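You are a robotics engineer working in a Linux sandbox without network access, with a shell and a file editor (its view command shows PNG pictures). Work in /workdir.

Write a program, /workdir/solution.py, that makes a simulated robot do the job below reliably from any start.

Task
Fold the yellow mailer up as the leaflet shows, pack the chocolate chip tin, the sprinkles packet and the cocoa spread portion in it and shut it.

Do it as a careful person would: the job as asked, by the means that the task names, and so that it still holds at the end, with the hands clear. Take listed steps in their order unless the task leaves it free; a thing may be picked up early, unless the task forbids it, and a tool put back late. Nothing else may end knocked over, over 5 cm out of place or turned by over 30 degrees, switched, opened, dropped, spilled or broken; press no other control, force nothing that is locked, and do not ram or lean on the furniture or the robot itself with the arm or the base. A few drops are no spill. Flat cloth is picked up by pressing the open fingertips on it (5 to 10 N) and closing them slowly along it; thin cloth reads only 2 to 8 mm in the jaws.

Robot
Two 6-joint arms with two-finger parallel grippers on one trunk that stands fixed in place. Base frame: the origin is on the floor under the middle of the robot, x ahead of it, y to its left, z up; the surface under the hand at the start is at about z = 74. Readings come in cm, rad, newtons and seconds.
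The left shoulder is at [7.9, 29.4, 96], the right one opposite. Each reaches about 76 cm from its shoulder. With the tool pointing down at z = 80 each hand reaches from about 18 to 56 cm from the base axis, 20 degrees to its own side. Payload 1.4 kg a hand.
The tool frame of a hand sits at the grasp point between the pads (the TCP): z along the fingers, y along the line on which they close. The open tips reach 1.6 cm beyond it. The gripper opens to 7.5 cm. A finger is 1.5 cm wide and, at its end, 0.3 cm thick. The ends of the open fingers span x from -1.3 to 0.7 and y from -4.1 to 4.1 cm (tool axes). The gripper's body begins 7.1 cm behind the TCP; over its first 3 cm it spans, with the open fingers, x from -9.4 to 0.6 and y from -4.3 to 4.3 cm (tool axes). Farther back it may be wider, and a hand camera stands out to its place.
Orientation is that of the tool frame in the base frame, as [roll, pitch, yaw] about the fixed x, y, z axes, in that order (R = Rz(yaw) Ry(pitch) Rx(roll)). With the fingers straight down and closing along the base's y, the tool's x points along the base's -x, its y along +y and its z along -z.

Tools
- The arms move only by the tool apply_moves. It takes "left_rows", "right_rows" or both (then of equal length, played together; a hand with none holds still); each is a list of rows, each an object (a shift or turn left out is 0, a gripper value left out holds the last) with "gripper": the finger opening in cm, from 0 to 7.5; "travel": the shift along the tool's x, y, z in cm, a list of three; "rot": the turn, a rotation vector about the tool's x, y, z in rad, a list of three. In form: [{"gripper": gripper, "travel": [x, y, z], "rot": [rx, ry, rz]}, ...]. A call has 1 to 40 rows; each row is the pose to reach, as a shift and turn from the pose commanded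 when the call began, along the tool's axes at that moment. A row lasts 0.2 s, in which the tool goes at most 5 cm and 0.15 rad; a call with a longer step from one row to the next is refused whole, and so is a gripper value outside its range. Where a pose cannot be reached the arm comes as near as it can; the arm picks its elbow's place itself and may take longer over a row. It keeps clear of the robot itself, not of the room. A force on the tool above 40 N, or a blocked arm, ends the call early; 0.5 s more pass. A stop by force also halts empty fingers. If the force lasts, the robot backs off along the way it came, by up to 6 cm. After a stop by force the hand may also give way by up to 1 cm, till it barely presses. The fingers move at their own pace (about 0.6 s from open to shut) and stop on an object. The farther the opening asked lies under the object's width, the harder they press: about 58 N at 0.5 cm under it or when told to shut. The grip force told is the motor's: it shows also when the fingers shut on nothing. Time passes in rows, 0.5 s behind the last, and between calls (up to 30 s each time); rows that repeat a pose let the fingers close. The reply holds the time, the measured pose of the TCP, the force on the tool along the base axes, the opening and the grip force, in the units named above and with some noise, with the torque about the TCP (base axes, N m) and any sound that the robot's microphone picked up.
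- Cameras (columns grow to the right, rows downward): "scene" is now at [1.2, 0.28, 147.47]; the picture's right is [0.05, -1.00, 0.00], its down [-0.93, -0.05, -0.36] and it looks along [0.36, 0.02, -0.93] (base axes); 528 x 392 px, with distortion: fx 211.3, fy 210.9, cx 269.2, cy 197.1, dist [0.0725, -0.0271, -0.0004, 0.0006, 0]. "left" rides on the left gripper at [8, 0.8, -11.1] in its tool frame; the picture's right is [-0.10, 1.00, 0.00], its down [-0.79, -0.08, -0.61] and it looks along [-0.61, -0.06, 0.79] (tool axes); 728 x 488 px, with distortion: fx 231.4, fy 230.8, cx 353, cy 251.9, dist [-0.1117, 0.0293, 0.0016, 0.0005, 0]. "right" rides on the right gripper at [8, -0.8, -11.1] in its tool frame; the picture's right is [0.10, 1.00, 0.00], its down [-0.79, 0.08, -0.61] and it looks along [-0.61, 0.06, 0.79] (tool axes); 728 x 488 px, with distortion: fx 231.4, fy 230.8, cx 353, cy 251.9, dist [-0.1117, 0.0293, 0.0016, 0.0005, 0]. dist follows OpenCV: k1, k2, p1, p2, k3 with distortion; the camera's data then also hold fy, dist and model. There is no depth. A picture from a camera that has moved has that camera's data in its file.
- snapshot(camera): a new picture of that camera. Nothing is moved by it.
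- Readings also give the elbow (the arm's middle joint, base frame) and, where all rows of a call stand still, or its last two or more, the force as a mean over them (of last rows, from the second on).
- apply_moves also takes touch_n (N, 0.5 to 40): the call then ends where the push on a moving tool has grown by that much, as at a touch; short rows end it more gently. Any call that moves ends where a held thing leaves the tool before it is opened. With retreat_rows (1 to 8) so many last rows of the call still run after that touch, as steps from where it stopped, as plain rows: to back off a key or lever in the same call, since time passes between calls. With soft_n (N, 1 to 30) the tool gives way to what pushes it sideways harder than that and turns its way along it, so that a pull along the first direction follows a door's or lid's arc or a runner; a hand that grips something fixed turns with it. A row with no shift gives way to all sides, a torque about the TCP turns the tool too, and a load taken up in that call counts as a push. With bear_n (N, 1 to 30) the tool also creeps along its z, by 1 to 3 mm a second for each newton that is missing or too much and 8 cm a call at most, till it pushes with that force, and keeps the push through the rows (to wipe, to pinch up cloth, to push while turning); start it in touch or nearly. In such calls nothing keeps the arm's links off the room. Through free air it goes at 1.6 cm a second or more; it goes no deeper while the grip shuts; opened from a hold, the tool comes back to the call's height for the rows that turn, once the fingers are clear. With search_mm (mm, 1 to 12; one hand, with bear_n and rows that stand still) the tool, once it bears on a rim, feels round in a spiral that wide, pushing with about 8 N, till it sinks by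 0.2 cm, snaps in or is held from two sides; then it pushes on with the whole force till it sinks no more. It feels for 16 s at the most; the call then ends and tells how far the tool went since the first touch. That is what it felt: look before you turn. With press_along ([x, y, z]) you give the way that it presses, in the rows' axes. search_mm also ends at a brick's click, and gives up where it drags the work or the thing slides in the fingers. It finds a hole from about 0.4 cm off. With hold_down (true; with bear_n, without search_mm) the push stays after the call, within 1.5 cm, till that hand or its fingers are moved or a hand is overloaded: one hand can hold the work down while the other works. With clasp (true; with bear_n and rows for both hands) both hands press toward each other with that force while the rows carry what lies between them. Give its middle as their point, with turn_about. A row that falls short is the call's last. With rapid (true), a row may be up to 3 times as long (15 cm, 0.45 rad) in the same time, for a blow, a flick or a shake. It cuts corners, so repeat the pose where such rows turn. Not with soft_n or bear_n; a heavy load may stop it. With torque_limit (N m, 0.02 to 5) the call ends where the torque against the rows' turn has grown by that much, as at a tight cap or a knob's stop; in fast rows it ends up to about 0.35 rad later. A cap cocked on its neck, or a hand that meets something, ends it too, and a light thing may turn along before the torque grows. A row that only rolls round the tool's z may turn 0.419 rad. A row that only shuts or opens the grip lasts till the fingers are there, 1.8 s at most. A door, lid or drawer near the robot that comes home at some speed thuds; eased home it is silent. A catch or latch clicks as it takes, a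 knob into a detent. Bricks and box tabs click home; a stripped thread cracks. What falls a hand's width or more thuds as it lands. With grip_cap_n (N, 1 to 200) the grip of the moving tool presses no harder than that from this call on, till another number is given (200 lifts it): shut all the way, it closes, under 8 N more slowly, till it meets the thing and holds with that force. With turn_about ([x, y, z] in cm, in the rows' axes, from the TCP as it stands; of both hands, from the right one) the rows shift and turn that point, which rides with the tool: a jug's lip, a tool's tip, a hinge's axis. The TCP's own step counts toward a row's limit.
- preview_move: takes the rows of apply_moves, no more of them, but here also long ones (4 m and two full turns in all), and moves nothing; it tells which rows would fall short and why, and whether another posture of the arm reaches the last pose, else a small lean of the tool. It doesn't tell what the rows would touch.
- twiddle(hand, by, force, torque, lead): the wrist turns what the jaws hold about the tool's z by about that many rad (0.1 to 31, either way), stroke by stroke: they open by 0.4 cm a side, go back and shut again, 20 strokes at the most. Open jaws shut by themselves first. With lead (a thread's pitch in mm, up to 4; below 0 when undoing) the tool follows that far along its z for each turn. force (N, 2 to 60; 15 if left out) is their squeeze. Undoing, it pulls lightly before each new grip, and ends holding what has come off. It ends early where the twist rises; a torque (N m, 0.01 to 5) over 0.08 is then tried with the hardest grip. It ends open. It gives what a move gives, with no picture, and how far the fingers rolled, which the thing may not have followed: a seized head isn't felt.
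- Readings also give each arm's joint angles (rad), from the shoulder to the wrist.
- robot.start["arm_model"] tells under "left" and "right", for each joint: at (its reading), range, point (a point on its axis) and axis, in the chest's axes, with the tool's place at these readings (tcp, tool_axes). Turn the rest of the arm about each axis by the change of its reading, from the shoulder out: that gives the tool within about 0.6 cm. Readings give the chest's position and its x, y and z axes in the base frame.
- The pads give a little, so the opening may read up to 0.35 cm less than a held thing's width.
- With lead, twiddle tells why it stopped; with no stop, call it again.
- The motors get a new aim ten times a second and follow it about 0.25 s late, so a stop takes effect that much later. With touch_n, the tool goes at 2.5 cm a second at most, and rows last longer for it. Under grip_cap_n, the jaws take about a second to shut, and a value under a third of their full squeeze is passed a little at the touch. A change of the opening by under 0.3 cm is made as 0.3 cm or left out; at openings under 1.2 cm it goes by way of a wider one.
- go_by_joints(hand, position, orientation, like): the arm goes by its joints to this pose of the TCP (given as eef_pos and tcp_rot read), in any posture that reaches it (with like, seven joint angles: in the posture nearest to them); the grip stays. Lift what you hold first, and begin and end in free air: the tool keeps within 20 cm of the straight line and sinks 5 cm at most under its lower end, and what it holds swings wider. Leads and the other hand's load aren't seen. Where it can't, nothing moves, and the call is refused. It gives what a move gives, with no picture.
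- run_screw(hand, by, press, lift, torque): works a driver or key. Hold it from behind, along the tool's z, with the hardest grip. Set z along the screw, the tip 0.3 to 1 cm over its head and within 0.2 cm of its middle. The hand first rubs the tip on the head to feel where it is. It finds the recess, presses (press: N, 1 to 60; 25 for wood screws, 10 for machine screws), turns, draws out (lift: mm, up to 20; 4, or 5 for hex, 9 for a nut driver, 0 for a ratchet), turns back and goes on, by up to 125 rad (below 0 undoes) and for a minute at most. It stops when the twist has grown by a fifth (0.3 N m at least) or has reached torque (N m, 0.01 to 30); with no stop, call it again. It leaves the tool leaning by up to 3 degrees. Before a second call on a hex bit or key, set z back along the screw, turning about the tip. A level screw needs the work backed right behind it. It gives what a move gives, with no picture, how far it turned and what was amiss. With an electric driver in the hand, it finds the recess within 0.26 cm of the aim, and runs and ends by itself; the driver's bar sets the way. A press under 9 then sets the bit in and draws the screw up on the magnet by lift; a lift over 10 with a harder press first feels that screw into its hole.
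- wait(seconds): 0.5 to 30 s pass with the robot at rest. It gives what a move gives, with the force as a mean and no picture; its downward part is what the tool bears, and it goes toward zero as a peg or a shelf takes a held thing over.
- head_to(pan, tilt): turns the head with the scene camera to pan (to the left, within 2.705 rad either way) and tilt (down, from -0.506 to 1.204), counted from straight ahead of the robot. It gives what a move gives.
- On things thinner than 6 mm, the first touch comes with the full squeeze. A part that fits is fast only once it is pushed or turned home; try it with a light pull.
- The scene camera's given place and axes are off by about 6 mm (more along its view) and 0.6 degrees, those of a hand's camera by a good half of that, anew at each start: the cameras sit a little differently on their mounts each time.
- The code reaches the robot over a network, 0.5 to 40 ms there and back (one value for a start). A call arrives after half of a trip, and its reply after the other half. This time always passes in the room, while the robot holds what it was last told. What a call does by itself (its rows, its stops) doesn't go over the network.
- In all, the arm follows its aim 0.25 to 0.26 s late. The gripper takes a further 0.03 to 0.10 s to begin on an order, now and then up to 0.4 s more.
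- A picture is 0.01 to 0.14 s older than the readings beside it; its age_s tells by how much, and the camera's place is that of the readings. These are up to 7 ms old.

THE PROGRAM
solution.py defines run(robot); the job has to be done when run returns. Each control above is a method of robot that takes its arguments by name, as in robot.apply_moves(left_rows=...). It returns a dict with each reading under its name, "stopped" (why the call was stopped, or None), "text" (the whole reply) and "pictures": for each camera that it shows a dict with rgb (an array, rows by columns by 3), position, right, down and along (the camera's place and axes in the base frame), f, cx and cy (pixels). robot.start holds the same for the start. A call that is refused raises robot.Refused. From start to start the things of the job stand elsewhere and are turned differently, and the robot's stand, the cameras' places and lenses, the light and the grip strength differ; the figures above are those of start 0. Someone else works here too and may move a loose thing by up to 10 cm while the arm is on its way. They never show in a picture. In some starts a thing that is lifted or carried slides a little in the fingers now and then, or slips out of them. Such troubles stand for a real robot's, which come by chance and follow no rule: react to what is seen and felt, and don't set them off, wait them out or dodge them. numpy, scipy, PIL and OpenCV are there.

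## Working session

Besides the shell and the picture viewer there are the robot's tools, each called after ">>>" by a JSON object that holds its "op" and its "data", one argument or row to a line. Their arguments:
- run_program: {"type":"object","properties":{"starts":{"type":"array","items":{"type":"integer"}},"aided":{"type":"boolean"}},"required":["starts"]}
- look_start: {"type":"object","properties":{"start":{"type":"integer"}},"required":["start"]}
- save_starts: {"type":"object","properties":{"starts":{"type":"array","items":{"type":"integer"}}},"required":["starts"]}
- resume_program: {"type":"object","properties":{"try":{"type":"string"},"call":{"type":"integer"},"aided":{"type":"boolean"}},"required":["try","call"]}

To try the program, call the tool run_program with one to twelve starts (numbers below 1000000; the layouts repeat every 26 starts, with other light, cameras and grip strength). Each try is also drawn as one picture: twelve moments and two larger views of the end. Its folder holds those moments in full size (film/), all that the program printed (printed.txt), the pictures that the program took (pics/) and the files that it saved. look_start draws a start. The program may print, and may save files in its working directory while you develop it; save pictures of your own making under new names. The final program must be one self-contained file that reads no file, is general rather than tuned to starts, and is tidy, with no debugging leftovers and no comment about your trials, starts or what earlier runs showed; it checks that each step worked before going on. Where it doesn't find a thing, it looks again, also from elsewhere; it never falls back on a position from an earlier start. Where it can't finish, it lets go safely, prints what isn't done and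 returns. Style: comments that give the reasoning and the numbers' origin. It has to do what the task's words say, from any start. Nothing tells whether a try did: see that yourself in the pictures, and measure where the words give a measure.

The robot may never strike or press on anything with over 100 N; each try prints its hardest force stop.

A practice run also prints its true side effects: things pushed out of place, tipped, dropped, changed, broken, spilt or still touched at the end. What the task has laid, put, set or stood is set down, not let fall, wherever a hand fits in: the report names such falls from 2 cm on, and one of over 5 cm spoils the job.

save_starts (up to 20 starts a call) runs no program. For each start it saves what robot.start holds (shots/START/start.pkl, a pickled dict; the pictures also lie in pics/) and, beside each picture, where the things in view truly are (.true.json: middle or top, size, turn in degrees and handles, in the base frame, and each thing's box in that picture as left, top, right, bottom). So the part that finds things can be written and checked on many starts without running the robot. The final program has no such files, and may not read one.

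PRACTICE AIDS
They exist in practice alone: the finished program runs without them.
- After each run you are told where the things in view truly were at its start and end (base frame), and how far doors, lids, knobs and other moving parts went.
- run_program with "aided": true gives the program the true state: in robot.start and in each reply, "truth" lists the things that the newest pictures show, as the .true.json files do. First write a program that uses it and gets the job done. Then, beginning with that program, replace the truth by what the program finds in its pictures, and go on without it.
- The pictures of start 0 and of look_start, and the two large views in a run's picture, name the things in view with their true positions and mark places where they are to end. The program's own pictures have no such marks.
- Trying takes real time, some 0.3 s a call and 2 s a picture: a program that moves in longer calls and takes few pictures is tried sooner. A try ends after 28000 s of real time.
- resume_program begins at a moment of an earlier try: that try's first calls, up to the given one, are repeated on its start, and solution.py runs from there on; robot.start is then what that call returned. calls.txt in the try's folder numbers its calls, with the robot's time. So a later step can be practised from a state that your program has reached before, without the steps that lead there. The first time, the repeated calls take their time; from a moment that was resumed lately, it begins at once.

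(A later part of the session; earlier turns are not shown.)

```bash
cd /workdir && cat src/c_motion.py
```

```text
# ---------------------------------------------------------------- moving
TIP = vec(0.1, 0, 1.6)      # the end of the shut fingers, in tool axes
OPEN, SHUT = 7.5, 0.0
SIDE = {'left': 1, 'right': -1}
OTHER = {'left': 'right', 'right': 'left'}


def hand_balls(opening):
    """The hand as balls (x, y, z, radius) in tool axes, measured in the cameras' pictures."""
    finger = [(0.1, 0.15, 1.2, 0.5), (-0.3, 0.25, 0.3, 0.8), (-0.6, 0.4, -0.9, 1.1),
              (-0.7, 0.6, -2.5, 1.2), (-2.7, 0.6, -2.5, 1.1), (-0.7, 1, -4.5, 1.3),
              (-3.2, 1, -4.5, 1.3), (-5.6, 1, -4.7, 1.3)]
    half = max(2.7, opening / 2 + 0.9)
    return np.array([(x, side * (opening / 2 + y), z, r) for x, y, z, r in finger for side in (1, -1)]
                    + [(x, y, -7.5, 1.8) for x in (-0.9, -4.4, -7.8) for y in (-half, 0, half)]
                    + [(-4.4, 0, z, 3) for z in (-11, -14, -17)]
                    + [(2, 0, -12.3, 0.8), (5, 0, -12.3, 0.8), (9, 0, -12.3, 2.1)])


def tool_axes(camera, tilt=0.0, toward=0.0):
    """Fingers leaning `tilt` off straight down, pointing to the heading `toward`, with the camera
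    as near as may be to the heading `camera`."""
    z = sind(tilt) * heading(toward) - cosd(tilt) * EZ
    x = unit(heading(camera) - z * (heading(camera) @ z))
    return np.array([x, np.cross(z, x), z]).T


class Aim:
    """A true pose of the tool, given by where one of its points is, and its push on the world."""

    def __init__(self, place, axes, point=TIP, force=(0, 0, 0)):
        self.p, self.axes, self.force = place - axes @ point, axes, np.array(force, float)

    @property
    def tip(self):
        return self.p + self.axes @ TIP

    def shifted(self, by, force=(0, 0, 0)):
        return Aim(self.tip + by, self.axes, force=force)

    def pushing(self, force):
        return self.shifted(0, force)

    def toward(self, other, t):
        return Aim(self.tip + t * (other.tip - self.tip),
                   self.axes @ rotv(t * logr(self.axes.T @ other.axes)),
                   force=self.force + t * (other.force - self.force))


def stand_by_aim(hand):
    """Up and aside, out of the head camera's view of the work."""
    return Aim(vec(31, 42 * SIDE[hand], 96), tool_axes(180))


class Arms:
    """Moves the hands to true poses. The joints are springs with friction, so each command lies
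    beyond its aim by the friction's lag and by the stretch that gives the wanted push."""
    STIFFNESS = vec(80, 80, 80, 10, 10, 10)     # N m per rad, from pressing on the table
    LAG = np.radians([0.3, 0.85, 0.6, 0.5, 0.5, 0.42])      # of a joint behind its last motion

    def __init__(self, robot, tracker):
        self.robot, self.tracker, self.reply = robot, tracker, robot.start
        self.command, self.aim, self.way, self.bias, self.goal = {}, {}, {}, {}, {}
        self.clicks = 0
        for hand in HANDS:
            self.way[hand] = np.zeros(6)
            self.start_afresh(hand)

    def joints(self, hand):
        return np.array(self.reply[hand + '_joint angles'])[Kinematics.JOINTS]

    def opening(self, hand):
        return self.reply[hand + '_width']

    def actual(self, hand):
        force = self.aim[hand].force if hand in self.aim else np.zeros(3)
        p, rot, _ = self.tracker.tool(hand, self.joints(hand), force)
        return Aim(p, rot, np.zeros(3))

    def start_afresh(self, hand):
        """After a call that ended early, the command is about where the arm is."""
        self.goal[hand], self.bias[hand] = self.joints(hand), np.zeros(6)
        self.command[hand] = self.tracker.kin[hand].pose(self.goal[hand] + self.LAG * self.way[hand])
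        self.aim[hand] = self.actual(hand)

    def resync(self, hand):
        """Rows are steps from the robot's last command, which is known only roughly after a call that
        ended early. A move to an absolute pose, in free air, makes it known again."""
        p, rot = self.command[hand]
        self.reply = self.robot.go_by_joints(
            hand=hand, position=p.tolist(), orientation=Rotation.from_matrix(rot).as_euler('xyz').tolist(),
            like=list(self.reply[hand + '_joint angles']))

    def room(self, hand, aims):
        """The least room to the joints' limits over these aims, in rad."""
        return min(self.tracker.joints_for(hand, aim.p, aim.axes)[1] for aim in aims)

    def balls(self, hand, q, opening):
        """The hand, the wrist's two motors and the forearm as balls in the base frame."""
        kin, balls = self.tracker.kin[hand], hand_balls(opening)
        p, rot, _ = self.tracker.tool(hand, q)
        _, _, points, axes = kin.chain(q)
        wrist = p + rot @ kin.wrist_in_tool
        back = axes[4] * np.sign((points[3] - wrist) @ axes[4])
        arm = [wrist + 3 * back, wrist + 6.5 * back] + [
            points[3] + t * (points[2] - points[3]) for t in np.arange(0, 0.8, 0.15)]
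        return np.r_[p + balls[:, :3] @ rot.T, arm], np.r_[balls[:, 3], [3.3] * len(arm)]

    def clearance(self, hand, q, opening, mailer, other=None):
        """The gap to the mailer, the other arm, the things on the table (none is over 2.5 cm high)
        and the plate that the arms stand on (it reaches to x = 16.3 and z = 86)."""
        points, radii = self.balls(hand, q, opening)
        other = OTHER[hand], self.goal[OTHER[hand]] if other is None else other
        theirs, their_radii = self.balls(*other, self.opening(other[0]))
        gaps = (mailer.distance(points), points[:, 2] - TABLE - 1,
                np.hypot(np.maximum(points[:, 0] - 16.3, 0), np.maximum(points[:, 2] - 86, 0)),
                (np.linalg.norm(points[:, None] - theirs, axis=-1) - their_radii).min(1))
        return (np.min(gaps, 0) - radii).min()

    def command_for(self, hand, aim):
        kin = self.tracker.kin[hand]
        q, room = self.tracker.joints_for(hand, aim.p, aim.axes, aim.force)
        if room < -0.02:
            raise Failed(f'the {hand} hand cannot reach {aim.tip.round()}')
        self.way[hand] = np.clip(self.way[hand] + (q - self.goal[hand]) / np.radians(0.3), -1, 1)
        self.goal[hand] = q
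        _, rot, jac = kin.jacobian(q)
        torque = (jac[:3].T @ aim.force + jac[3:].T @ np.cross(rot @ TIP, aim.force)) / 100
        q = q + torque / self.STIFFNESS + self.LAG * self.way[hand] + self.bias[hand]
        return kin.pose(np.clip(q, kin.limits[:, 0] + 0.01, kin.limits[:, 1] - 0.01))

    def move(self, paths, step=1.5, rest=2, grip=None, **options):
        """Play paths ({hand: aim or list of aims}, lists of one length) at `step` cm a row.
        `grip` gives a hand's opening: one for the whole path, or one for each aim."""
        paths = {hand: path if isinstance(path, list) else [path] for hand, path in paths.items()}
        rows, counts = {hand: [] for hand in paths}, []
        for aims in zip(*paths.values()):
            count = max(max(np.linalg.norm(aim.tip - self.aim[hand].tip) / step,
                            np.linalg.norm(logr(self.aim[hand].axes.T @ aim.axes)) / 0.11,
                            np.linalg.norm(aim.force - self.aim[hand].force) / 4, 1)
                        for hand, aim in zip(paths, aims))
            count = math.ceil(count - 1e-6)
            counts.append(count)
            for hand, aim in zip(paths, aims):
                rows[hand] += [self.command_for(hand, self.aim[hand].toward(aim, (i + 1) / count))
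                               for i in range(count)]
                self.aim[hand] = aim
        for hand in rows:
            rows[hand] += rows[hand][-1:] * rest
        jaws = {hand: np.interp(np.arange(len(rows[hand])) + 1, np.cumsum(counts),
                                np.broadcast_to(opening, len(counts)))
                for hand, opening in (grip or {}).items()}
        self.play(rows, jaws, options)

    def play(self, rows, jaws, options):
        """Send commanded poses, split so that no row and no call is too long."""
        fine, source, last = {hand: [] for hand in rows}, [], dict(self.command)
        for index, poses in enumerate(zip(*rows.values())):
            steps = {hand: (p - last[hand][0], logr(last[hand][1].T @ rot))
                     for hand, (p, rot) in zip(rows, poses)}
            count = max(int(max(np.linalg.norm(d) / 4.8, np.linalg.norm(w) / 0.145)) + 1
                        for d, w in steps.values())
            source += [index] * count
            for hand, (d, w) in steps.items():
                p, rot = last[hand]
                fine[hand] += [(p + d * t, rot @ rotv(w * t)) for t in np.arange(1, count + 1) / count]
                last[hand] = fine[hand][-1]
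        total, done = len(next(iter(fine.values()))), 0
        while done < total:
            # A call's turn is a rotation vector, which must stay short of half a turn.
            count = min(40, total - done)
            while any(np.linalg.norm(logr(self.command[hand][1].T @ rot)) > 2.5
                      for hand in fine for _, rot in fine[hand][done:done + count]):
                count -= 1
            call = {}
            for hand in fine:
                p0, rot0 = self.command[hand]
                call[hand + '_rows'] = [
                    {'travel': ((p - p0) @ rot0).tolist(), 'rot': logr(rot0.T @ rot).tolist(),
                     **({'gripper': float(jaws[hand][index])} if hand in jaws else {})}
                    for (p, rot), index in zip(fine[hand][done:done + count], source[done:])]
                self.command[hand] = fine[hand][done + count - 1]
            self.reply, done = self.robot.apply_moves(**call, **options), done + count
            text = self.reply['text']
            self.clicks += text.count('click')
            if self.reply['stopped'] or 'out of reach' in text or 'would meet' in text:
                for hand in fine:
                    self.start_afresh(hand)
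                raise Failed(self.reply['stopped'] or 'an arm fell short of its path')

    def settle(self, hand, within=0.15):
        """Nudge the joints until the fingertips are this near their aim (in free air)."""
        aim = self.aim[hand]
        for _ in range(4):
            if np.linalg.norm(self.actual(hand).tip - aim.tip) < within:
                break
            self.goal[hand] = self.tracker.joints_for(hand, aim.p, aim.axes, aim.force)[0]
            error = self.goal[hand] - self.joints(hand)
            off = abs(error) > np.radians([0.08, 0.08, 0.08, 0.25, 0.25, 0.5])
            onward = off & (error * self.way[hand] > 0.9 * abs(error))
            self.bias[hand] = np.clip(self.bias[hand] + 0.7 * error * onward, -0.02, 0.02)
            self.way[hand] = np.where(off, np.sign(error), self.way[hand])
            self.move({hand: aim}, rest=1)

    def follow(self, hand, aims, openings=SHUT):
        """Step along aims against a springy load. A leaning hand yields a centimetre to 1.4 N, so
        what the fingertips lag behind is added to the push, up to 4 N."""
        extra = np.zeros(3)
        for aim, opening in zip(aims, np.broadcast_to(openings, len(aims))):
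            self.move({hand: aim.pushing(aim.force + extra)}, step=0.8, rest=1, grip={hand: opening})
            extra += aim.tip - self.actual(hand).tip
            extra *= 4 / max(4, np.linalg.norm(extra))

    def route(self, hand, aim, opening, mailer):
        """Joint angles on the way to an aim: straight if that is clear, else over or around."""
        def joints(pose):
            q, room = self.tracker.joints_for(hand, pose.p, pose.axes)
            return q if room > -0.02 else None

        start, end = self.goal[hand], joints(aim)
        if end is None:
            raise Failed(f'the {hand} hand cannot reach {aim.tip.round()}')
        here, aside = self.aim[hand], stand_by_aim(hand)
        middle = Aim(*self.tracker.tool(hand, (start + end) / 2)[:2], np.zeros(3))
        detours = [[]]
        for by in (5, 10, 15):
            for way in (EZ, vec(0, 0.8 * SIDE[hand], 0.6), vec(-0.7, 0, 0.7)):
                out, back = here.shifted(by * way), aim.shifted(by * way)
                detours += [[middle.shifted(by * way)], [out, back], [out, aside, back]]
        enough = min([2.5] + [self.clearance(hand, q, opening, mailer) - 0.3 for q in (start, end)])
        best = (-np.inf, None)
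        for detour in detours:
            knots = [start] + [q for q in map(joints, detour) if q is not None] + [end]
            path = [a + (b - a) * t for a, b in zip(knots, knots[1:]) for t in np.linspace(
                0, 1, math.ceil((abs(b - a) / vec(6, 8, 8, 10, 9, 9)).max() * 88) + 2)[1:]]
            gap = min(self.clearance(hand, q, opening, mailer) for q in path)
            if gap > best[0]:
                best = (gap, path)
            if gap >= enough:
                break
        return best[1]

    def swing(self, targets, grip=None):
        """Go to far aims along lines of the joints, which no joint limit can block."""
        mailer, grip = self.tracker.mailer(), grip or {}
        paths = {hand: self.route(hand, aim, max(self.opening(hand), grip.get(hand, 0)), mailer)
                 for hand, aim in targets.items()}
        count = max(map(len, paths.values()))
        for hand, path in paths.items():
            self.bias[hand] *= 0.5
            paths[hand] = ([Aim(*self.tracker.tool(hand, q)[:2], np.zeros(3)) for q in path[:-1]]
                           + [targets[hand]] * (count - len(path) + 1))
        self.move(paths, step=4.5, grip=grip)

    def set_grip(self, hand, opening, **options):
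        self.move({hand: self.aim[hand]}, rest=3, grip={hand: opening}, **options)

    def view(self, camera):
        picture = self.robot.snapshot(camera=camera)['pictures'][camera]
        if camera == 'scene':
            view = View(camera, picture)
        else:
            view = View(camera, picture, (self.joints(camera), self.aim[camera].force))
            self.tracker.new_posture(camera, self.joints(camera))
        self.tracker.place(view)
        return view
```

```bash
cd /workdir && sed -n 288,536p src/e_job.py
```

```text
            usable = {hand: np.array([ok and self.arms.room(hand, [Aim(p, axes[hand]) for p in track[::4]]) > 0.15
                                      for ok, track in zip(on_table, tracks)]) for hand in HANDS}
            # A wide pair has the leverage to turn the card against the table's friction.
            apart = tracks[:, None] - tracks[None]
            lever = np.minimum(np.linalg.norm(apart[:, :, 0], axis=-1), 26)
            room = np.minimum(apart[..., 1].min(2), 22)
            off = np.linalg.norm((spots[:, None] + spots[None]) / 2 - BALANCE, axis=-1)
            score = np.where(np.outer(usable['left'], usable['right']) & (lever > 18) & (room > 14),
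                             lever + room - 0.2 * off, 0)
            if score.any():
                pair = np.unravel_index(score.argmax(), score.shape)
                return {hand: (tracks[i], axes[hand]) for hand, i in zip(HANDS, pair)}
        raise Failed('the blank is out of reach')

    def slide(self, centre, yaw):
        """Press two shut fingertips on the card and move them with it: they grip it better than
        the table does. Each leads by half its push, to overcome the table's friction."""
        plan, press = self.plan_slide(self.mailer, centre, yaw), 6.0
        self.arms.swing({hand: Aim(track[0] + 4 * EZ, axes) for hand, (track, axes) in plan.items()},
                        grip=dict.fromkeys(HANDS, SHUT))
        paths = {}
        for hand, (track, axes) in plan.items():
            way = unit(np.gradient(track, axis=0))
            lead, track = 0.5 * way, np.r_[track[:1], track[1:] + 0.5 * way[1:]]
            paths[hand] = ([Aim(track[0] + 0.5 * EZ, axes), Aim(track[0], axes, force=-press * EZ)]
                           + [Aim(p, axes, force=press * (d - EZ)) for p, d in zip(track[1:], lead[1:])]
                           + [Aim(track[-1], axes, force=-press * EZ), Aim(track[-1], axes),
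                              Aim(track[-1] + 3 * EZ, axes)])
        self.arms.move(paths, rest=0)

    def bring_blank(self, centre, yaw, within=(1.0, 3.0), twist=5):
        """Slide the flat blank to a pose, turning it near the table's edge, away from the leaflet."""
        for _ in range(10):
            mailer = self.mailer
            swing = wrap(yaw - mailer.yaw)
            if (abs(mailer.centre[:2] - centre[:2]) < within).all() and abs(swing) < twist:
                return
            hub = vec(max(self.edge + 12, 41), centre[1], 0)
            if abs(swing) > 25:
                far = np.linalg.norm((mailer.at(*BALANCE) - hub)[:2]) > 8
                step = mailer.yaw + (0 if far else swing - 10 * np.sign(swing))
                self.slide(hub - turn(EZ, step) @ BALANCE, step)
            else:
                self.slide(centre, yaw)
            self.tracker.fit(self.locate()[:1])
        raise Failed('the blank would not slide into place')

    # ------------------------------------------------------------ carrying
    def wall_grip(self, hand, mailer, u, flip, slant=0):
        """The pose that holds the standing front wall from above. Where an upright hand cannot
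        reach, it leans and bends the wall with it. None if it cannot reach at all."""
        for lean in (0, 5, -5, 10, -10, 15, -15, 20, -20, 30):
            bent = mailer.bent({'front': 90 + lean})
            along, down, _ = bent.frames['front'][1].T
            aim = Aim(bent.on('front', vec(u, -9.3 if slant > 40 else -8.3, 0)),
                      np.array([flip * along, np.cross(down, flip * along), down]).T @ turn(EY, -slant))
            if self.arms.room(hand, [aim] + astride_wall(mailer, u, aim.axes)) > 0.1:
                return aim
        return None

    def take_wall(self, hand, u, flip, slant=0):
        grip = self.wall_grip(hand, self.mailer, u, flip, slant)
        if not grip:
            raise Failed('the front wall is out of reach')
        self.wall_held_at[hand] = u
        self.arms.swing({hand: astride_wall(self.mailer, u, grip.axes)[0]}, grip={hand: 5.0})
        self.look(hand)
        grip = self.wall_grip(hand, self.mailer, u, flip, slant) or grip
        self.arms.move({hand: astride_wall(self.mailer, u, grip.axes)[1:]}, rest=1)
        self.arms.move({hand: grip}, rest=3, grip={hand: SHUT})

    def leave_wall(self, hand):
        path = astride_wall(self.mailer, self.wall_held_at[hand], self.arms.aim[hand].axes)[::-1]
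        self.arms.move({hand: path[0]}, rest=2, grip={hand: 5.0})
        self.arms.move({hand: path[1:]}, step=2.5, rest=1)

    def carry(self, centre, yaw, sense):
        """Take the blank by its front wall to a pose, turning in this sense, with as many new
        grips as the wrist needs."""
        hand = 'left'
        for _ in range(5):
            mailer = self.mailer
            swing = (sense * (yaw - mailer.yaw) + 40) % 360 - 40
            swing *= sense
            begin = mailer.at(*BALANCE)
            shift = mailer.moved(centre, yaw).at(*BALANCE) - begin
            if abs(swing) < 3 and np.linalg.norm(mailer.centre[:2] - centre[:2]) < 0.7:
                return
            poses = [mailer.moved(begin + t * shift - turn(EZ, mailer.yaw + t * swing) @ BALANCE,
                                  mailer.yaw + t * swing) for t in np.linspace(0, 1, 19)]
            options = []
            for u in (0, -5, 5):
                for flip in (1, -1):
                    path = [self.wall_grip(hand, pose, u, flip) for pose in poses] + [None]
                    options.append((path.index(None), u, flip))
            count, u, flip = max(options, key=lambda option: option[0])
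            if count < 2:
                raise Failed('the front wall is out of reach')
            self.take_wall(hand, u, flip)
            path = [self.wall_grip(hand, pose, u, flip) for pose in poses[:count]]
            path = [aim for aim in path if aim]
            self.arms.move({hand: [aim.shifted(0.6 * EZ) for aim in path] + path[-1:]}, rest=1)
            self.arms.settle(hand)
            self.tracker.expect_pose(poses[count - 1].centre, poses[count - 1].yaw, 0.7, 2)
            self.leave_wall(hand)
            self.look(hand, 'scene')
        raise Failed('the blank could not be carried into place')

    # ------------------------------------------------------------ folding
    def hold_down(self, hand, u, v, press=12.0):
        """Pin the card with one fingertip, the hand leaning out of the other one's way. The jaws
        stay a little open, because shut tips catch the card between them."""
        axes = tool_axes(180, 42, -90 * SIDE[hand])
        aim = Aim(self.mailer.at(u, v, SURFACE), axes, pad(-np.sign(axes[2, 1]), 0.7))
        self.arms.swing({hand: aim.shifted(4 * EZ)}, grip={hand: 0.7})
        self.arms.move({hand: [aim.shifted(0.5 * EZ), aim.pushing(-press * EZ)]}, step=1)

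    def let_go(self, hand, up=5.0):
        aim = self.arms.aim[hand]
        self.arms.move({hand: [aim.pushing((0, 0, 0)), aim.shifted(up * EZ)]}, rest=0)

    def fork(self, point, ahead, tilt, up=0.0, force=(0, 0, 0)):
        """The open right hand, pointing `ahead`, with its near finger's pad at a point."""
        axes = tool_axes(ahead - 90, tilt, ahead)
        return Aim(point, axes, pad(-np.sign(axes[:, 1] @ heading(ahead)), OPEN, up), force)

    def fork_under(self, edge, ahead, tilt):
        """Bring the near fingertip down just outside an edge that overhangs the table. The hand
        leans as far as the robot's plate allows at the nearest table."""
        self.arms.swing({'right': self.fork(edge(self.mailer) + 7 * EZ, ahead, tilt, 1.2)},
                        grip={'right': OPEN})
        self.look('right')
        point = edge(self.mailer) - 0.5 * heading(ahead)
        self.arms.move({'right': [self.fork(point + z * EZ, ahead, tilt, 1.2) for z in (2, 0)]}, step=1)
        self.arms.settle('right')
        self.glance('right')

    def fold_front(self):
        """Card springs back by almost half, so the wall is bent to 141 degrees, where its ears
        meet the side walls, and held there for 10 s; it then rests nearly upright."""
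        if self.angle('front') < 25:
            self.bring_blank(vec(self.edge + 9.3, 0, 0), -90)
        u, ahead = 5, self.mailer.yaw + 90
        self.work_on('front')
        self.hold_down('left', -2.5, 2.2, 15)
        self.fork_under(lambda mailer: mailer.on('front', vec(u, -11.5, 0)), ahead, 20)
        mailer = self.mailer

        def at(angle, radius, tilt, up):
            bent = mailer.bent({'front': angle})
            # A fresh crease takes 2 N; pressing toward the crease keeps the edge on the pad.
            force = vec(0, 2.5 * (angle < 60), np.interp(angle, [0, 20, 60], [0, 2, 1]))
            return self.fork(bent.on('front', vec(u, -5.6 - radius, 0)), ahead, tilt, up,
                             bent.frames['front'][1] @ force)

        steps = ([(a, 5.5, 20, 1.2) for a in (0, 8, 16, 28, 40, 55)] + [(70, 4.8, 25, 0.3)]
                 + [(a, 4.6, 30, 0) for a in (90, 110, 130, 145, 156)])
        self.arms.move({'right': [at(*step) for step in steps if step[0] > mailer.angles['front'] - 8]}, step=1)
        self.robot.wait(seconds=10)
        back = [at(angle, 4.6, 30, 0).pushing((0, 0, 0)) for angle in (115, 90, 68)]
        self.arms.move({'right': back + [back[-1].shifted(7 * EZ)]}, rest=0)
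        self.let_go('left', 9)
        self.tracker.expect_angle('front', 83, 8)

    def fold_back(self):
        """The lid and the back wall are lifted as one by the flap's end. The near fingertip slides
        down to the wall once the lid leans away far enough to pass under the far finger."""
        self.carry(vec(51.5, 4, 0), 90, -1)
        u, ahead = 2, self.mailer.yaw - 90
        outcome = {'back': 95, 'lid': 0, ('back ear', 1): -24, ('back ear', -1): -24, 'front': 70}
        self.work_on(*outcome)
        self.hold_down('left', 18.5, 1.5, 13)
        self.fork_under(lambda mailer: mailer.on('flap', vec(u, 28.08, 0)), ahead, 14)
        mailer = self.mailer

        def at(angle, v, tilt, up=0.0):
            # The lid's and the flap's creases bend a little, but do not break.
            bent = mailer.bent({'back': angle, 'flap': min(0.2 * angle, 4) * (v > 24),
                                'lid': min(0.7 * angle, 13) * np.clip((v - 11.6) / 10, 0, 1)})
            panel = 'flap' if v > 22.57 else 'lid' if v > 11.6 else 'back'
            # From 140 degrees on, the ears bear on the side walls and have to flex.
            push = np.interp(angle, [140, 155], [0, 10]) * bent.frames['back'][1][:, 2]
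            return self.fork(bent.on(panel, vec(u, v, 0)), ahead, tilt, up, push)

        steps = ([(a, 27.4, 17 + 0.4 * a, 1.2) for a in (0, 2, 4, 8, 12, 18, 24, 32, 40, 50, 60)]
                 + [(75, 26, 48), (90, 25.5, 56), (105, 25, 62), (118, 24.5, 65), (125, 20, 65),
                    (132, 14, 60), (138, 10.5, 52), (147, 10.5, 48), (159, 10.5, 45)])
        self.arms.move({'right': [at(*step) for step in steps if step[0] > mailer.angles['back'] - 4]}, step=1.2)
        self.robot.wait(seconds=10)
        back = at(120, 10.5, 45)
        self.arms.move({'right': [back, back.shifted(4 * EZ - 14 * heading(ahead))]}, step=2, rest=0)
        self.let_go('left', 9)
        for name, angle in outcome.items():
            self.tracker.expect_angle(name, angle, 7)

    def face_front(self):
        self.carry(vec(max(42, self.edge + 5), 0, 0), -90, 1)

    def faces_front(self):
        return abs(wrap(self.mailer.yaw + 90)) < 6

    def hold_wall(self, hand, u=5, slant=36):
        """Grip the front wall on this hand's side of the middle, the camera outward."""
        self.take_wall(hand, -u * SIDE[hand], -SIDE[hand], slant)

    def sweep(self, hand, mailer, part, angle, out=0.0, off=0.0, push=0.0):
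        """The shut fingertips on the outer face of an ear or a wing, whose creases stand upright."""
        s, ahead = -SIDE[hand], mailer.yaw + 90
        u, v, camera, tilt, toward, gap = (np.interp(angle, list(SWEEPS[part]), values)
                                           for values in zip(*SWEEPS[part].values()))
        bent = mailer.bent({(part, s): angle})
        return Aim(bent.on((part, s), vec(s * u, v, -gap - off)) + s * out * mailer.axes[:, 0],
                   tool_axes(ahead + s * camera, tilt, ahead + s * toward),
                   force=push * bent.frames[part, s][1][:, 2])

    def fold_ear(self, hand, ear, most=160):
        """An ear springs back to 0.57 of its fold. The back wall gives way to the push."""
        name, mailer = (ear, -SIDE[hand]), self.mailer
        now, back = mailer.angles[name], mailer.angles['back']
        self.work_on(name)

        def at(angle, out=0.0, off=0.0):
            leaning = mailer.bent({'back': np.interp(angle, [90, 150], [back, 66])})
            return self.sweep(hand, leaning, ear, angle, out, off)

        self.arms.swing({hand: at(now, 6, 1).shifted(3 * EZ)}, grip={hand: SHUT})
        self.arms.move({hand: [at(now, 3, 1), at(now, 0, 1), *map(at, np.linspace(now, most, 14))]}, step=1)
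        self.robot.wait(seconds=3)
        self.arms.move({hand: [at(a) for a in (135, 110, 90, 70)] + [at(70, 0, 5)]}, rest=0)
        self.tracker.expect_angle(name, 88, 10)
        self.tracker.expect_angle('back', back - 5, 10)
        self.look(hand)

    def loose_ears(self, hand, least=78):
        return [ear for ear in EARS if self.angle((ear, -SIDE[hand])) < least]

    def fold_ears(self, hand):
        self.hold_wall(OTHER[hand])
        for ear in self.loose_ears(hand):
            self.fold_ear(hand, ear)
        # Only from close by do the ears show against the card behind them.
        self.arms.swing({hand: self.sweep(hand, self.mailer, 'back ear', 85, 6).shifted(EZ)})
        views = [self.arms.view(hand)]
        for ear in EARS:
            self.tracker.choose(views, (ear, -SIDE[hand]), (88, 15, -20))
        self.stand_by(hand)
        self.leave_wall(OTHER[hand])

    def fold_wing(self, hand, most=165):
```

```bash
cd /workdir && cat dev/harness.py dev/x1.py dev/xf.py dev/build.sh dev/o.sh dev/ed.py; ls runs | tail -20; nproc
```

```text
# ---- dev harness
import pickle,base64,builtins,traceback,time
np.set_printoptions(precision=2,suppress=True,linewidth=200)
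_f=open('out.txt','w',buffering=1)
def print(*a,**k): builtins.print(*a,file=_f,**k)
SH={'right front ear':('front ear',1),'left front ear':('front ear',-1),'right back ear':('back ear',1),'left back ear':('back ear',-1),'front wall':'front','back wall':'back','right outer wall':('outer',1),'left outer wall':('outer',-1),'right wall top':('rim',1),'left wall top':('rim',-1),'right inner wall':('inner',1),'left inner wall':('inner',-1),'lid':'lid','tuck flap':'flap','right lid wing':('wing',1),'left lid wing':('wing',-1)}
def sn(k): return k if isinstance(k,str) else {'front ear':'fe','back ear':'be','outer':'o','rim':'t','inner':'i','wing':'w'}[k[0]]+'-+'[k[1]>0]
WATCH=True
class Spy:
    def __init__(s,robot): s._r=robot; s.start=robot.start; s.n=0; s.log=[]; s.Refused=robot.Refused; s.ang={}; s.fresh=set(); s.pose=None; s.items={}; s.note(robot.start); s.job=None; s.last=robot.start
    def note(s,r):
        if r.get('truth'): s.fresh=set()
        for t in r.get('truth') or []:
            if t['name']=='yellow mailer': s.pose=(t['centre'],t['yaw'],t['tilt'])
            elif t['name'][14:] in SH and 'now' in t: s.ang[SH[t['name'][14:]]]=t['now']; s.fresh.add(SH[t['name'][14:]])
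            elif 'centre' in t: s.items[t['name']]=t
    def __getattr__(s,name):
        def call(**k):
            old=s.pose; r=getattr(s._r,name)(**k); s.n+=1; s.note(r)
            if WATCH and old and (np.hypot(*(np.array(old[0])-s.pose[0])[:2])>.45 or abs(old[1]-s.pose[1])>2):
                fr=[f.name for f in traceback.extract_stack()[:-1] if f.name not in('g','play','run','trial','<module>')][-3:]; print('   moved',s.n,fr,s.pose)
            extra=[l for l in r.get('text','').split('\n') if l and not l.startswith(('t:','left_','right_','left j','right j','chest','head'))]
            if name in('apply_moves','go_by_joints') and (extra or r['stopped']): print('   !',s.n,r['stopped'],extra)
            if name=='apply_moves' and s.job:
                A=s.job.arms; A.reply=r; B=[body(s.job.tracker.kin[h],h,A.actual(h).p,A.actual(h).axes,A.opening(h)) for h in HANDS]; g=gap(*B)
                if g[0]<1.5: print('   hands close',s.n,float(g[0]),*g[1:])
            if name=='snapshot' and s.job:
                T=s.job.tracker; c=k['camera']; A=s.job.arms
                s.log.append(dict(n=s.n,camera=c,joints=None if c=='scene' else (A.joints(c),A.aim[c].force),x=T.x.copy(),cov=T.cov.copy(),ang=dict(s.ang),fresh=set(s.fresh),pose=s.pose,items=dict(s.items),hands={h:(A.actual(h).p,A.actual(h).axes,A.opening(h)) for h in HANDS}))
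            if 't' in r: s.last=r
            return r
        return call
    def say(s,*a):
        print(f"#{s.n} t{s.last['t']:.0f}",*a,'|',s.pose,' '.join(f"{sn(k)}={v:.0f}"+('' if k in s.fresh else '?') for k,v in s.ang.items() if abs(v)>1.5))
def keep(job,label):
    r=job.robot; st=dict(n=r.n,tracker={k:v for k,v in job.tracker.__dict__.items() if k!='kin'},kin={h:job.tracker.kin[h].__dict__ for h in HANDS},
        arms={k:v for k,v in job.arms.__dict__.items() if k not in('robot','tracker','reply','aim','move')},aim={h:a.__dict__ for h,a in job.arms.aim.items()},
        job={k:v for k,v in job.__dict__.items() if k not in('robot','tracker','arms','views') and not callable(v)},spy=(r.ang,r.pose,r.items))
    pickle.dump(st,open(f'state_{r.n}.pkl','wb')); label and r.say('KEEP',label)
def begin(robot):
    r=Spy(robot)
    if not RESUME: job=Job(r); r.job=job; return job
    st=pickle.loads(base64.b64decode(RESUME)); r.n=st['n']; r.ang,r.pose,r.items=st['spy']; r.note(robot.start)
    def mk(c,d): o=c.__new__(c); o.__dict__.update(d); return o
    T=mk(Tracker,st['tracker']); T.kin={h:mk(Kinematics,d) for h,d in st['kin'].items()}
    A=mk(Arms,st['arms']); A.robot,A.tracker,A.reply=r,T,robot.start; A.aim={h:mk(Aim,d) for h,d in st['aim'].items()}
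    job=mk(Job,st['job']); job.robot,job.tracker,job.arms,job.views=r,T,A,[]; r.job=job
    job.__dict__.setdefault('carrier',None)
    if 'locked' not in job.__dict__: job.locked=[h for h in HANDS if ('outer',-SIDE[h]) not in job.free]; job.free=[n for n in job.free if abs(job.angle(n))>5 or n=='lid']
    return job
def use_truth(job,pose=False):
    r=job.robot
    for k in r.fresh: job.tracker.expect_angle(k,r.ang[k],.5)
    if pose: job.tracker.expect_pose(r.pose[0],r.pose[1],.5,1)
def est(job,*a):
    m=job.tracker.mailer(); job.robot.say(*a,'est',m.centre[:2],round(wrap(m.yaw),1),' '.join(f"{sn(k)}={v:.0f}" for k,v in m.angles.items() if abs(v)>2.5))
def tipat(job,h):
    m=job.tracker.mailer(); a=job.arms.actual(h)
    return f"{h[0]} uvz {(a.tip-m.centre)@m.axes} err {a.tip-job.arms.aim[h].tip} f {job.arms.aim[h].force.round(1)} F {np.round(job.arms.reply[h+'_wrist_force']).astype(int)} w {job.arms.opening(h)}"
def trace(job,*names):
    for n in names:
        def mk(f,n):
            def g(*a,**k):
                x=f(*a,**k); est(job,n,*[y for y in a if isinstance(y,(str,int))]); return x
            return g
        setattr(job,n,mk(getattr(job,n),n))
def run(robot):
    job=begin(robot)
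    try: trial(job)
    except Exception: print('\n'.join(l for l in traceback.format_exc().split('\n')[-14:] if '~~' not in l and '^^' not in l))
    pickle.dump(job.robot.log,open('log.pkl','wb'))
def chatty(job,hand,*names):
    A,r=job.arms,job.robot; mv=A.move
    def move(*a,**k):
        mv(*a,**k); print(' ',r.n,tipat(job,hand),' '.join(f"{sn(n)}={r.ang.get(n,0):.0f}"+('' if n in r.fresh else '?') for n in names),r.pose)
    A.move=move
def filmy(job,hand,cams,*names):
    A,r=job.arms,job.robot; mv=A.move
    def move(*a,**k):
        mv(*a,**k)
        for c in cams: A.view(c)
        print(' ',r.n,tipat(job,hand),' '.join(f"{sn(n)}={r.ang.get(n,0):.0f}"+('' if n in r.fresh else '?') for n in names),r.pose)
    A.move=move
def diff(job):
    r,m=job.robot,job.mailer
    e=' '.join(f"{sn(k)}={v:.0f}"+(f"/{m.angles[k]:.0f}" if abs(v-m.angles[k])>2.5 else '')+('' if k in r.fresh else '?') for k,v in r.ang.items() if max(abs(v),abs(m.angles[k]))>4 and (k in job.free or abs(v-90)>9))
    return f"({r.pose[0][0]},{r.pose[0][1]}){r.pose[1]:.0f}"+(f" tilt{r.pose[2]}" if r.pose[2] else '')+f" e{np.linalg.norm(m.centre[:2]-r.pose[0][:2]):.1f}/{wrap(m.yaw-r.pose[1]):.0f} {e}"
def itemsay(job,name):
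    r=job.robot; t=r.items.get(name)
    if not t: return ''
    l=(np.array(t['centre'])-r.pose[0])@turn(EZ,r.pose[1])
    return f" in{l.round(1)} {wrap(t['yaw']-r.pose[1]):.0f} t{t['tilt']}" if abs(l[0])<10 and abs(l[1])<7 else f" at{t['centre']} {t['yaw']} t{t['tilt']}"
def full(job,upto=99,tries=2):
    global WATCH; WATCH=False
    r=job.robot; steps=job.plan(); first=getattr(job,'stage',0)
    if first: job.take_stock()
    for i,(words,act,done) in list(enumerate(steps))[first:upto]:
        def act2():
            act2.n+=1
            if act2.n>1: print(f'   AGAIN #{r.n}',words,diff(job),*[itemsay(job,it.name) for it in ITEMS if it.name in words])
            try: act()
            except (Failed,r.Refused) as e: print(f'   TROUBLE #{r.n}',words,str(e)[:150],[f.name for f in traceback.extract_tb(e.__traceback__)][1:-1]); raise
        act2.n=0
        try: job.achieve(act2,done,tries)
        finally: print(f"{i} #{r.n} t{r.last['t']:.0f}",words.replace('the ',''),diff(job),*[itemsay(job,it.name) for it in ITEMS if it.name in words or 'shut' in words])
        job.stage=i+1; keep(job,None)
def chunky(job,hand,cams,n,*names):
    """split long single-hand paths in chunks of n aims, with pictures"""
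    A,r=job.arms,job.robot; mv=A.move
    def say():
        for c in cams: r.snapshot(camera=c)
        print(' ',r.n,tipat(job,hand),' '.join(f"{sn(n)}={r.ang.get(n,0):.0f}"+('' if n in r.fresh else '?') for n in names),r.pose[0][:2],r.pose[1],r.pose[2] or '')
    def move(paths,**k):
        p=paths.get(hand)
        if len(paths)==1 and isinstance(p,list) and len(p)>n:
            g=(k.get('grip') or {}).get(hand)
            for i in range(0,len(p),n):
                kk=dict(k)
                if g is not None: kk['grip']={hand:np.broadcast_to(g,len(p))[i:i+n]}
                mv({hand:p[i:i+n]},**kk); say()
        else: mv(paths,**k); say()
    A.move=move
def plain(job): job.arms.__dict__.pop('move',None)
def trial(job):
    global WATCH; WATCH=False
    A,r=job.arms,job.robot; mv=A.move
    def move(*a,**k):
        mv(*a,**k)
        if 'right' not in a[0]: return
        A.view('scene'); a=A.actual('right'); m=job.mailer
        print(r.n,((a.tip-m.centre)@m.axes).round(1),((a.tip-A.aim['right'].tip)@m.axes).round(1)[1:],(A.aim['right'].force@m.axes).round(1)[1:],A.opening('right'),*[round(r.ang[n]) for n in('lid','flap')],r.pose[0][:2],r.pose[1],r.pose[2] or '')
    A.move=move
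    job.crease_flap(); plain(job); job.take_stock(); print(diff(job)); A.move=move
    job.shut_lid(); print(diff(job))
def trial(job): full(job)
#!/bin/sh
# dev/build.sh dev/xN.py [RUNPREFIX CALL]
cd /workdir; cat src/*.py dev/body.py dev/harness.py $1 > solution.py
if [ -n "$2" ]; then echo "RESUME='$(base64 -w0 runs/$2*/state_$3.pkl)'" >> solution.py; else echo "RESUME=None" >> solution.py; fi
python3 -c "import ast;ast.parse(open('solution.py').read())"
#!/bin/sh
cd /workdir; for d in $(ls -d runs/* | tail -${1:-1}); do echo "== $d"; cat $d/out.txt; done
class F:
    def __init__(s,p): s.p='src/'+p+'.py'; s.s=open(s.p).read()
    def rep(s,a,b):
        assert s.s.count(a)==1,(s.s.count(a),a); s.s=s.s.replace(a,b); s.save()
    def cut(s,a,b,new=''):
        i=s.s.index(a); j=s.s.index(b,i); s.s=s.s[:i]+new+s.s[j:]; s.save()
    def save(s): open(s.p,'w').write(s.s)
J,V,M,I,G=map(F,('e_job','b_vision','c_motion','b_vision_items','a_geometry'))
071_start1
071_start14
071_start16
071_start17
071_start25
071_start9
072_start4
073_start42
073_start44
073_start45
073_start50
073_start53
073_start58
073_start61
073_start62
074_start61
075_start61
076_start61
077_start50
078_start50
2
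```

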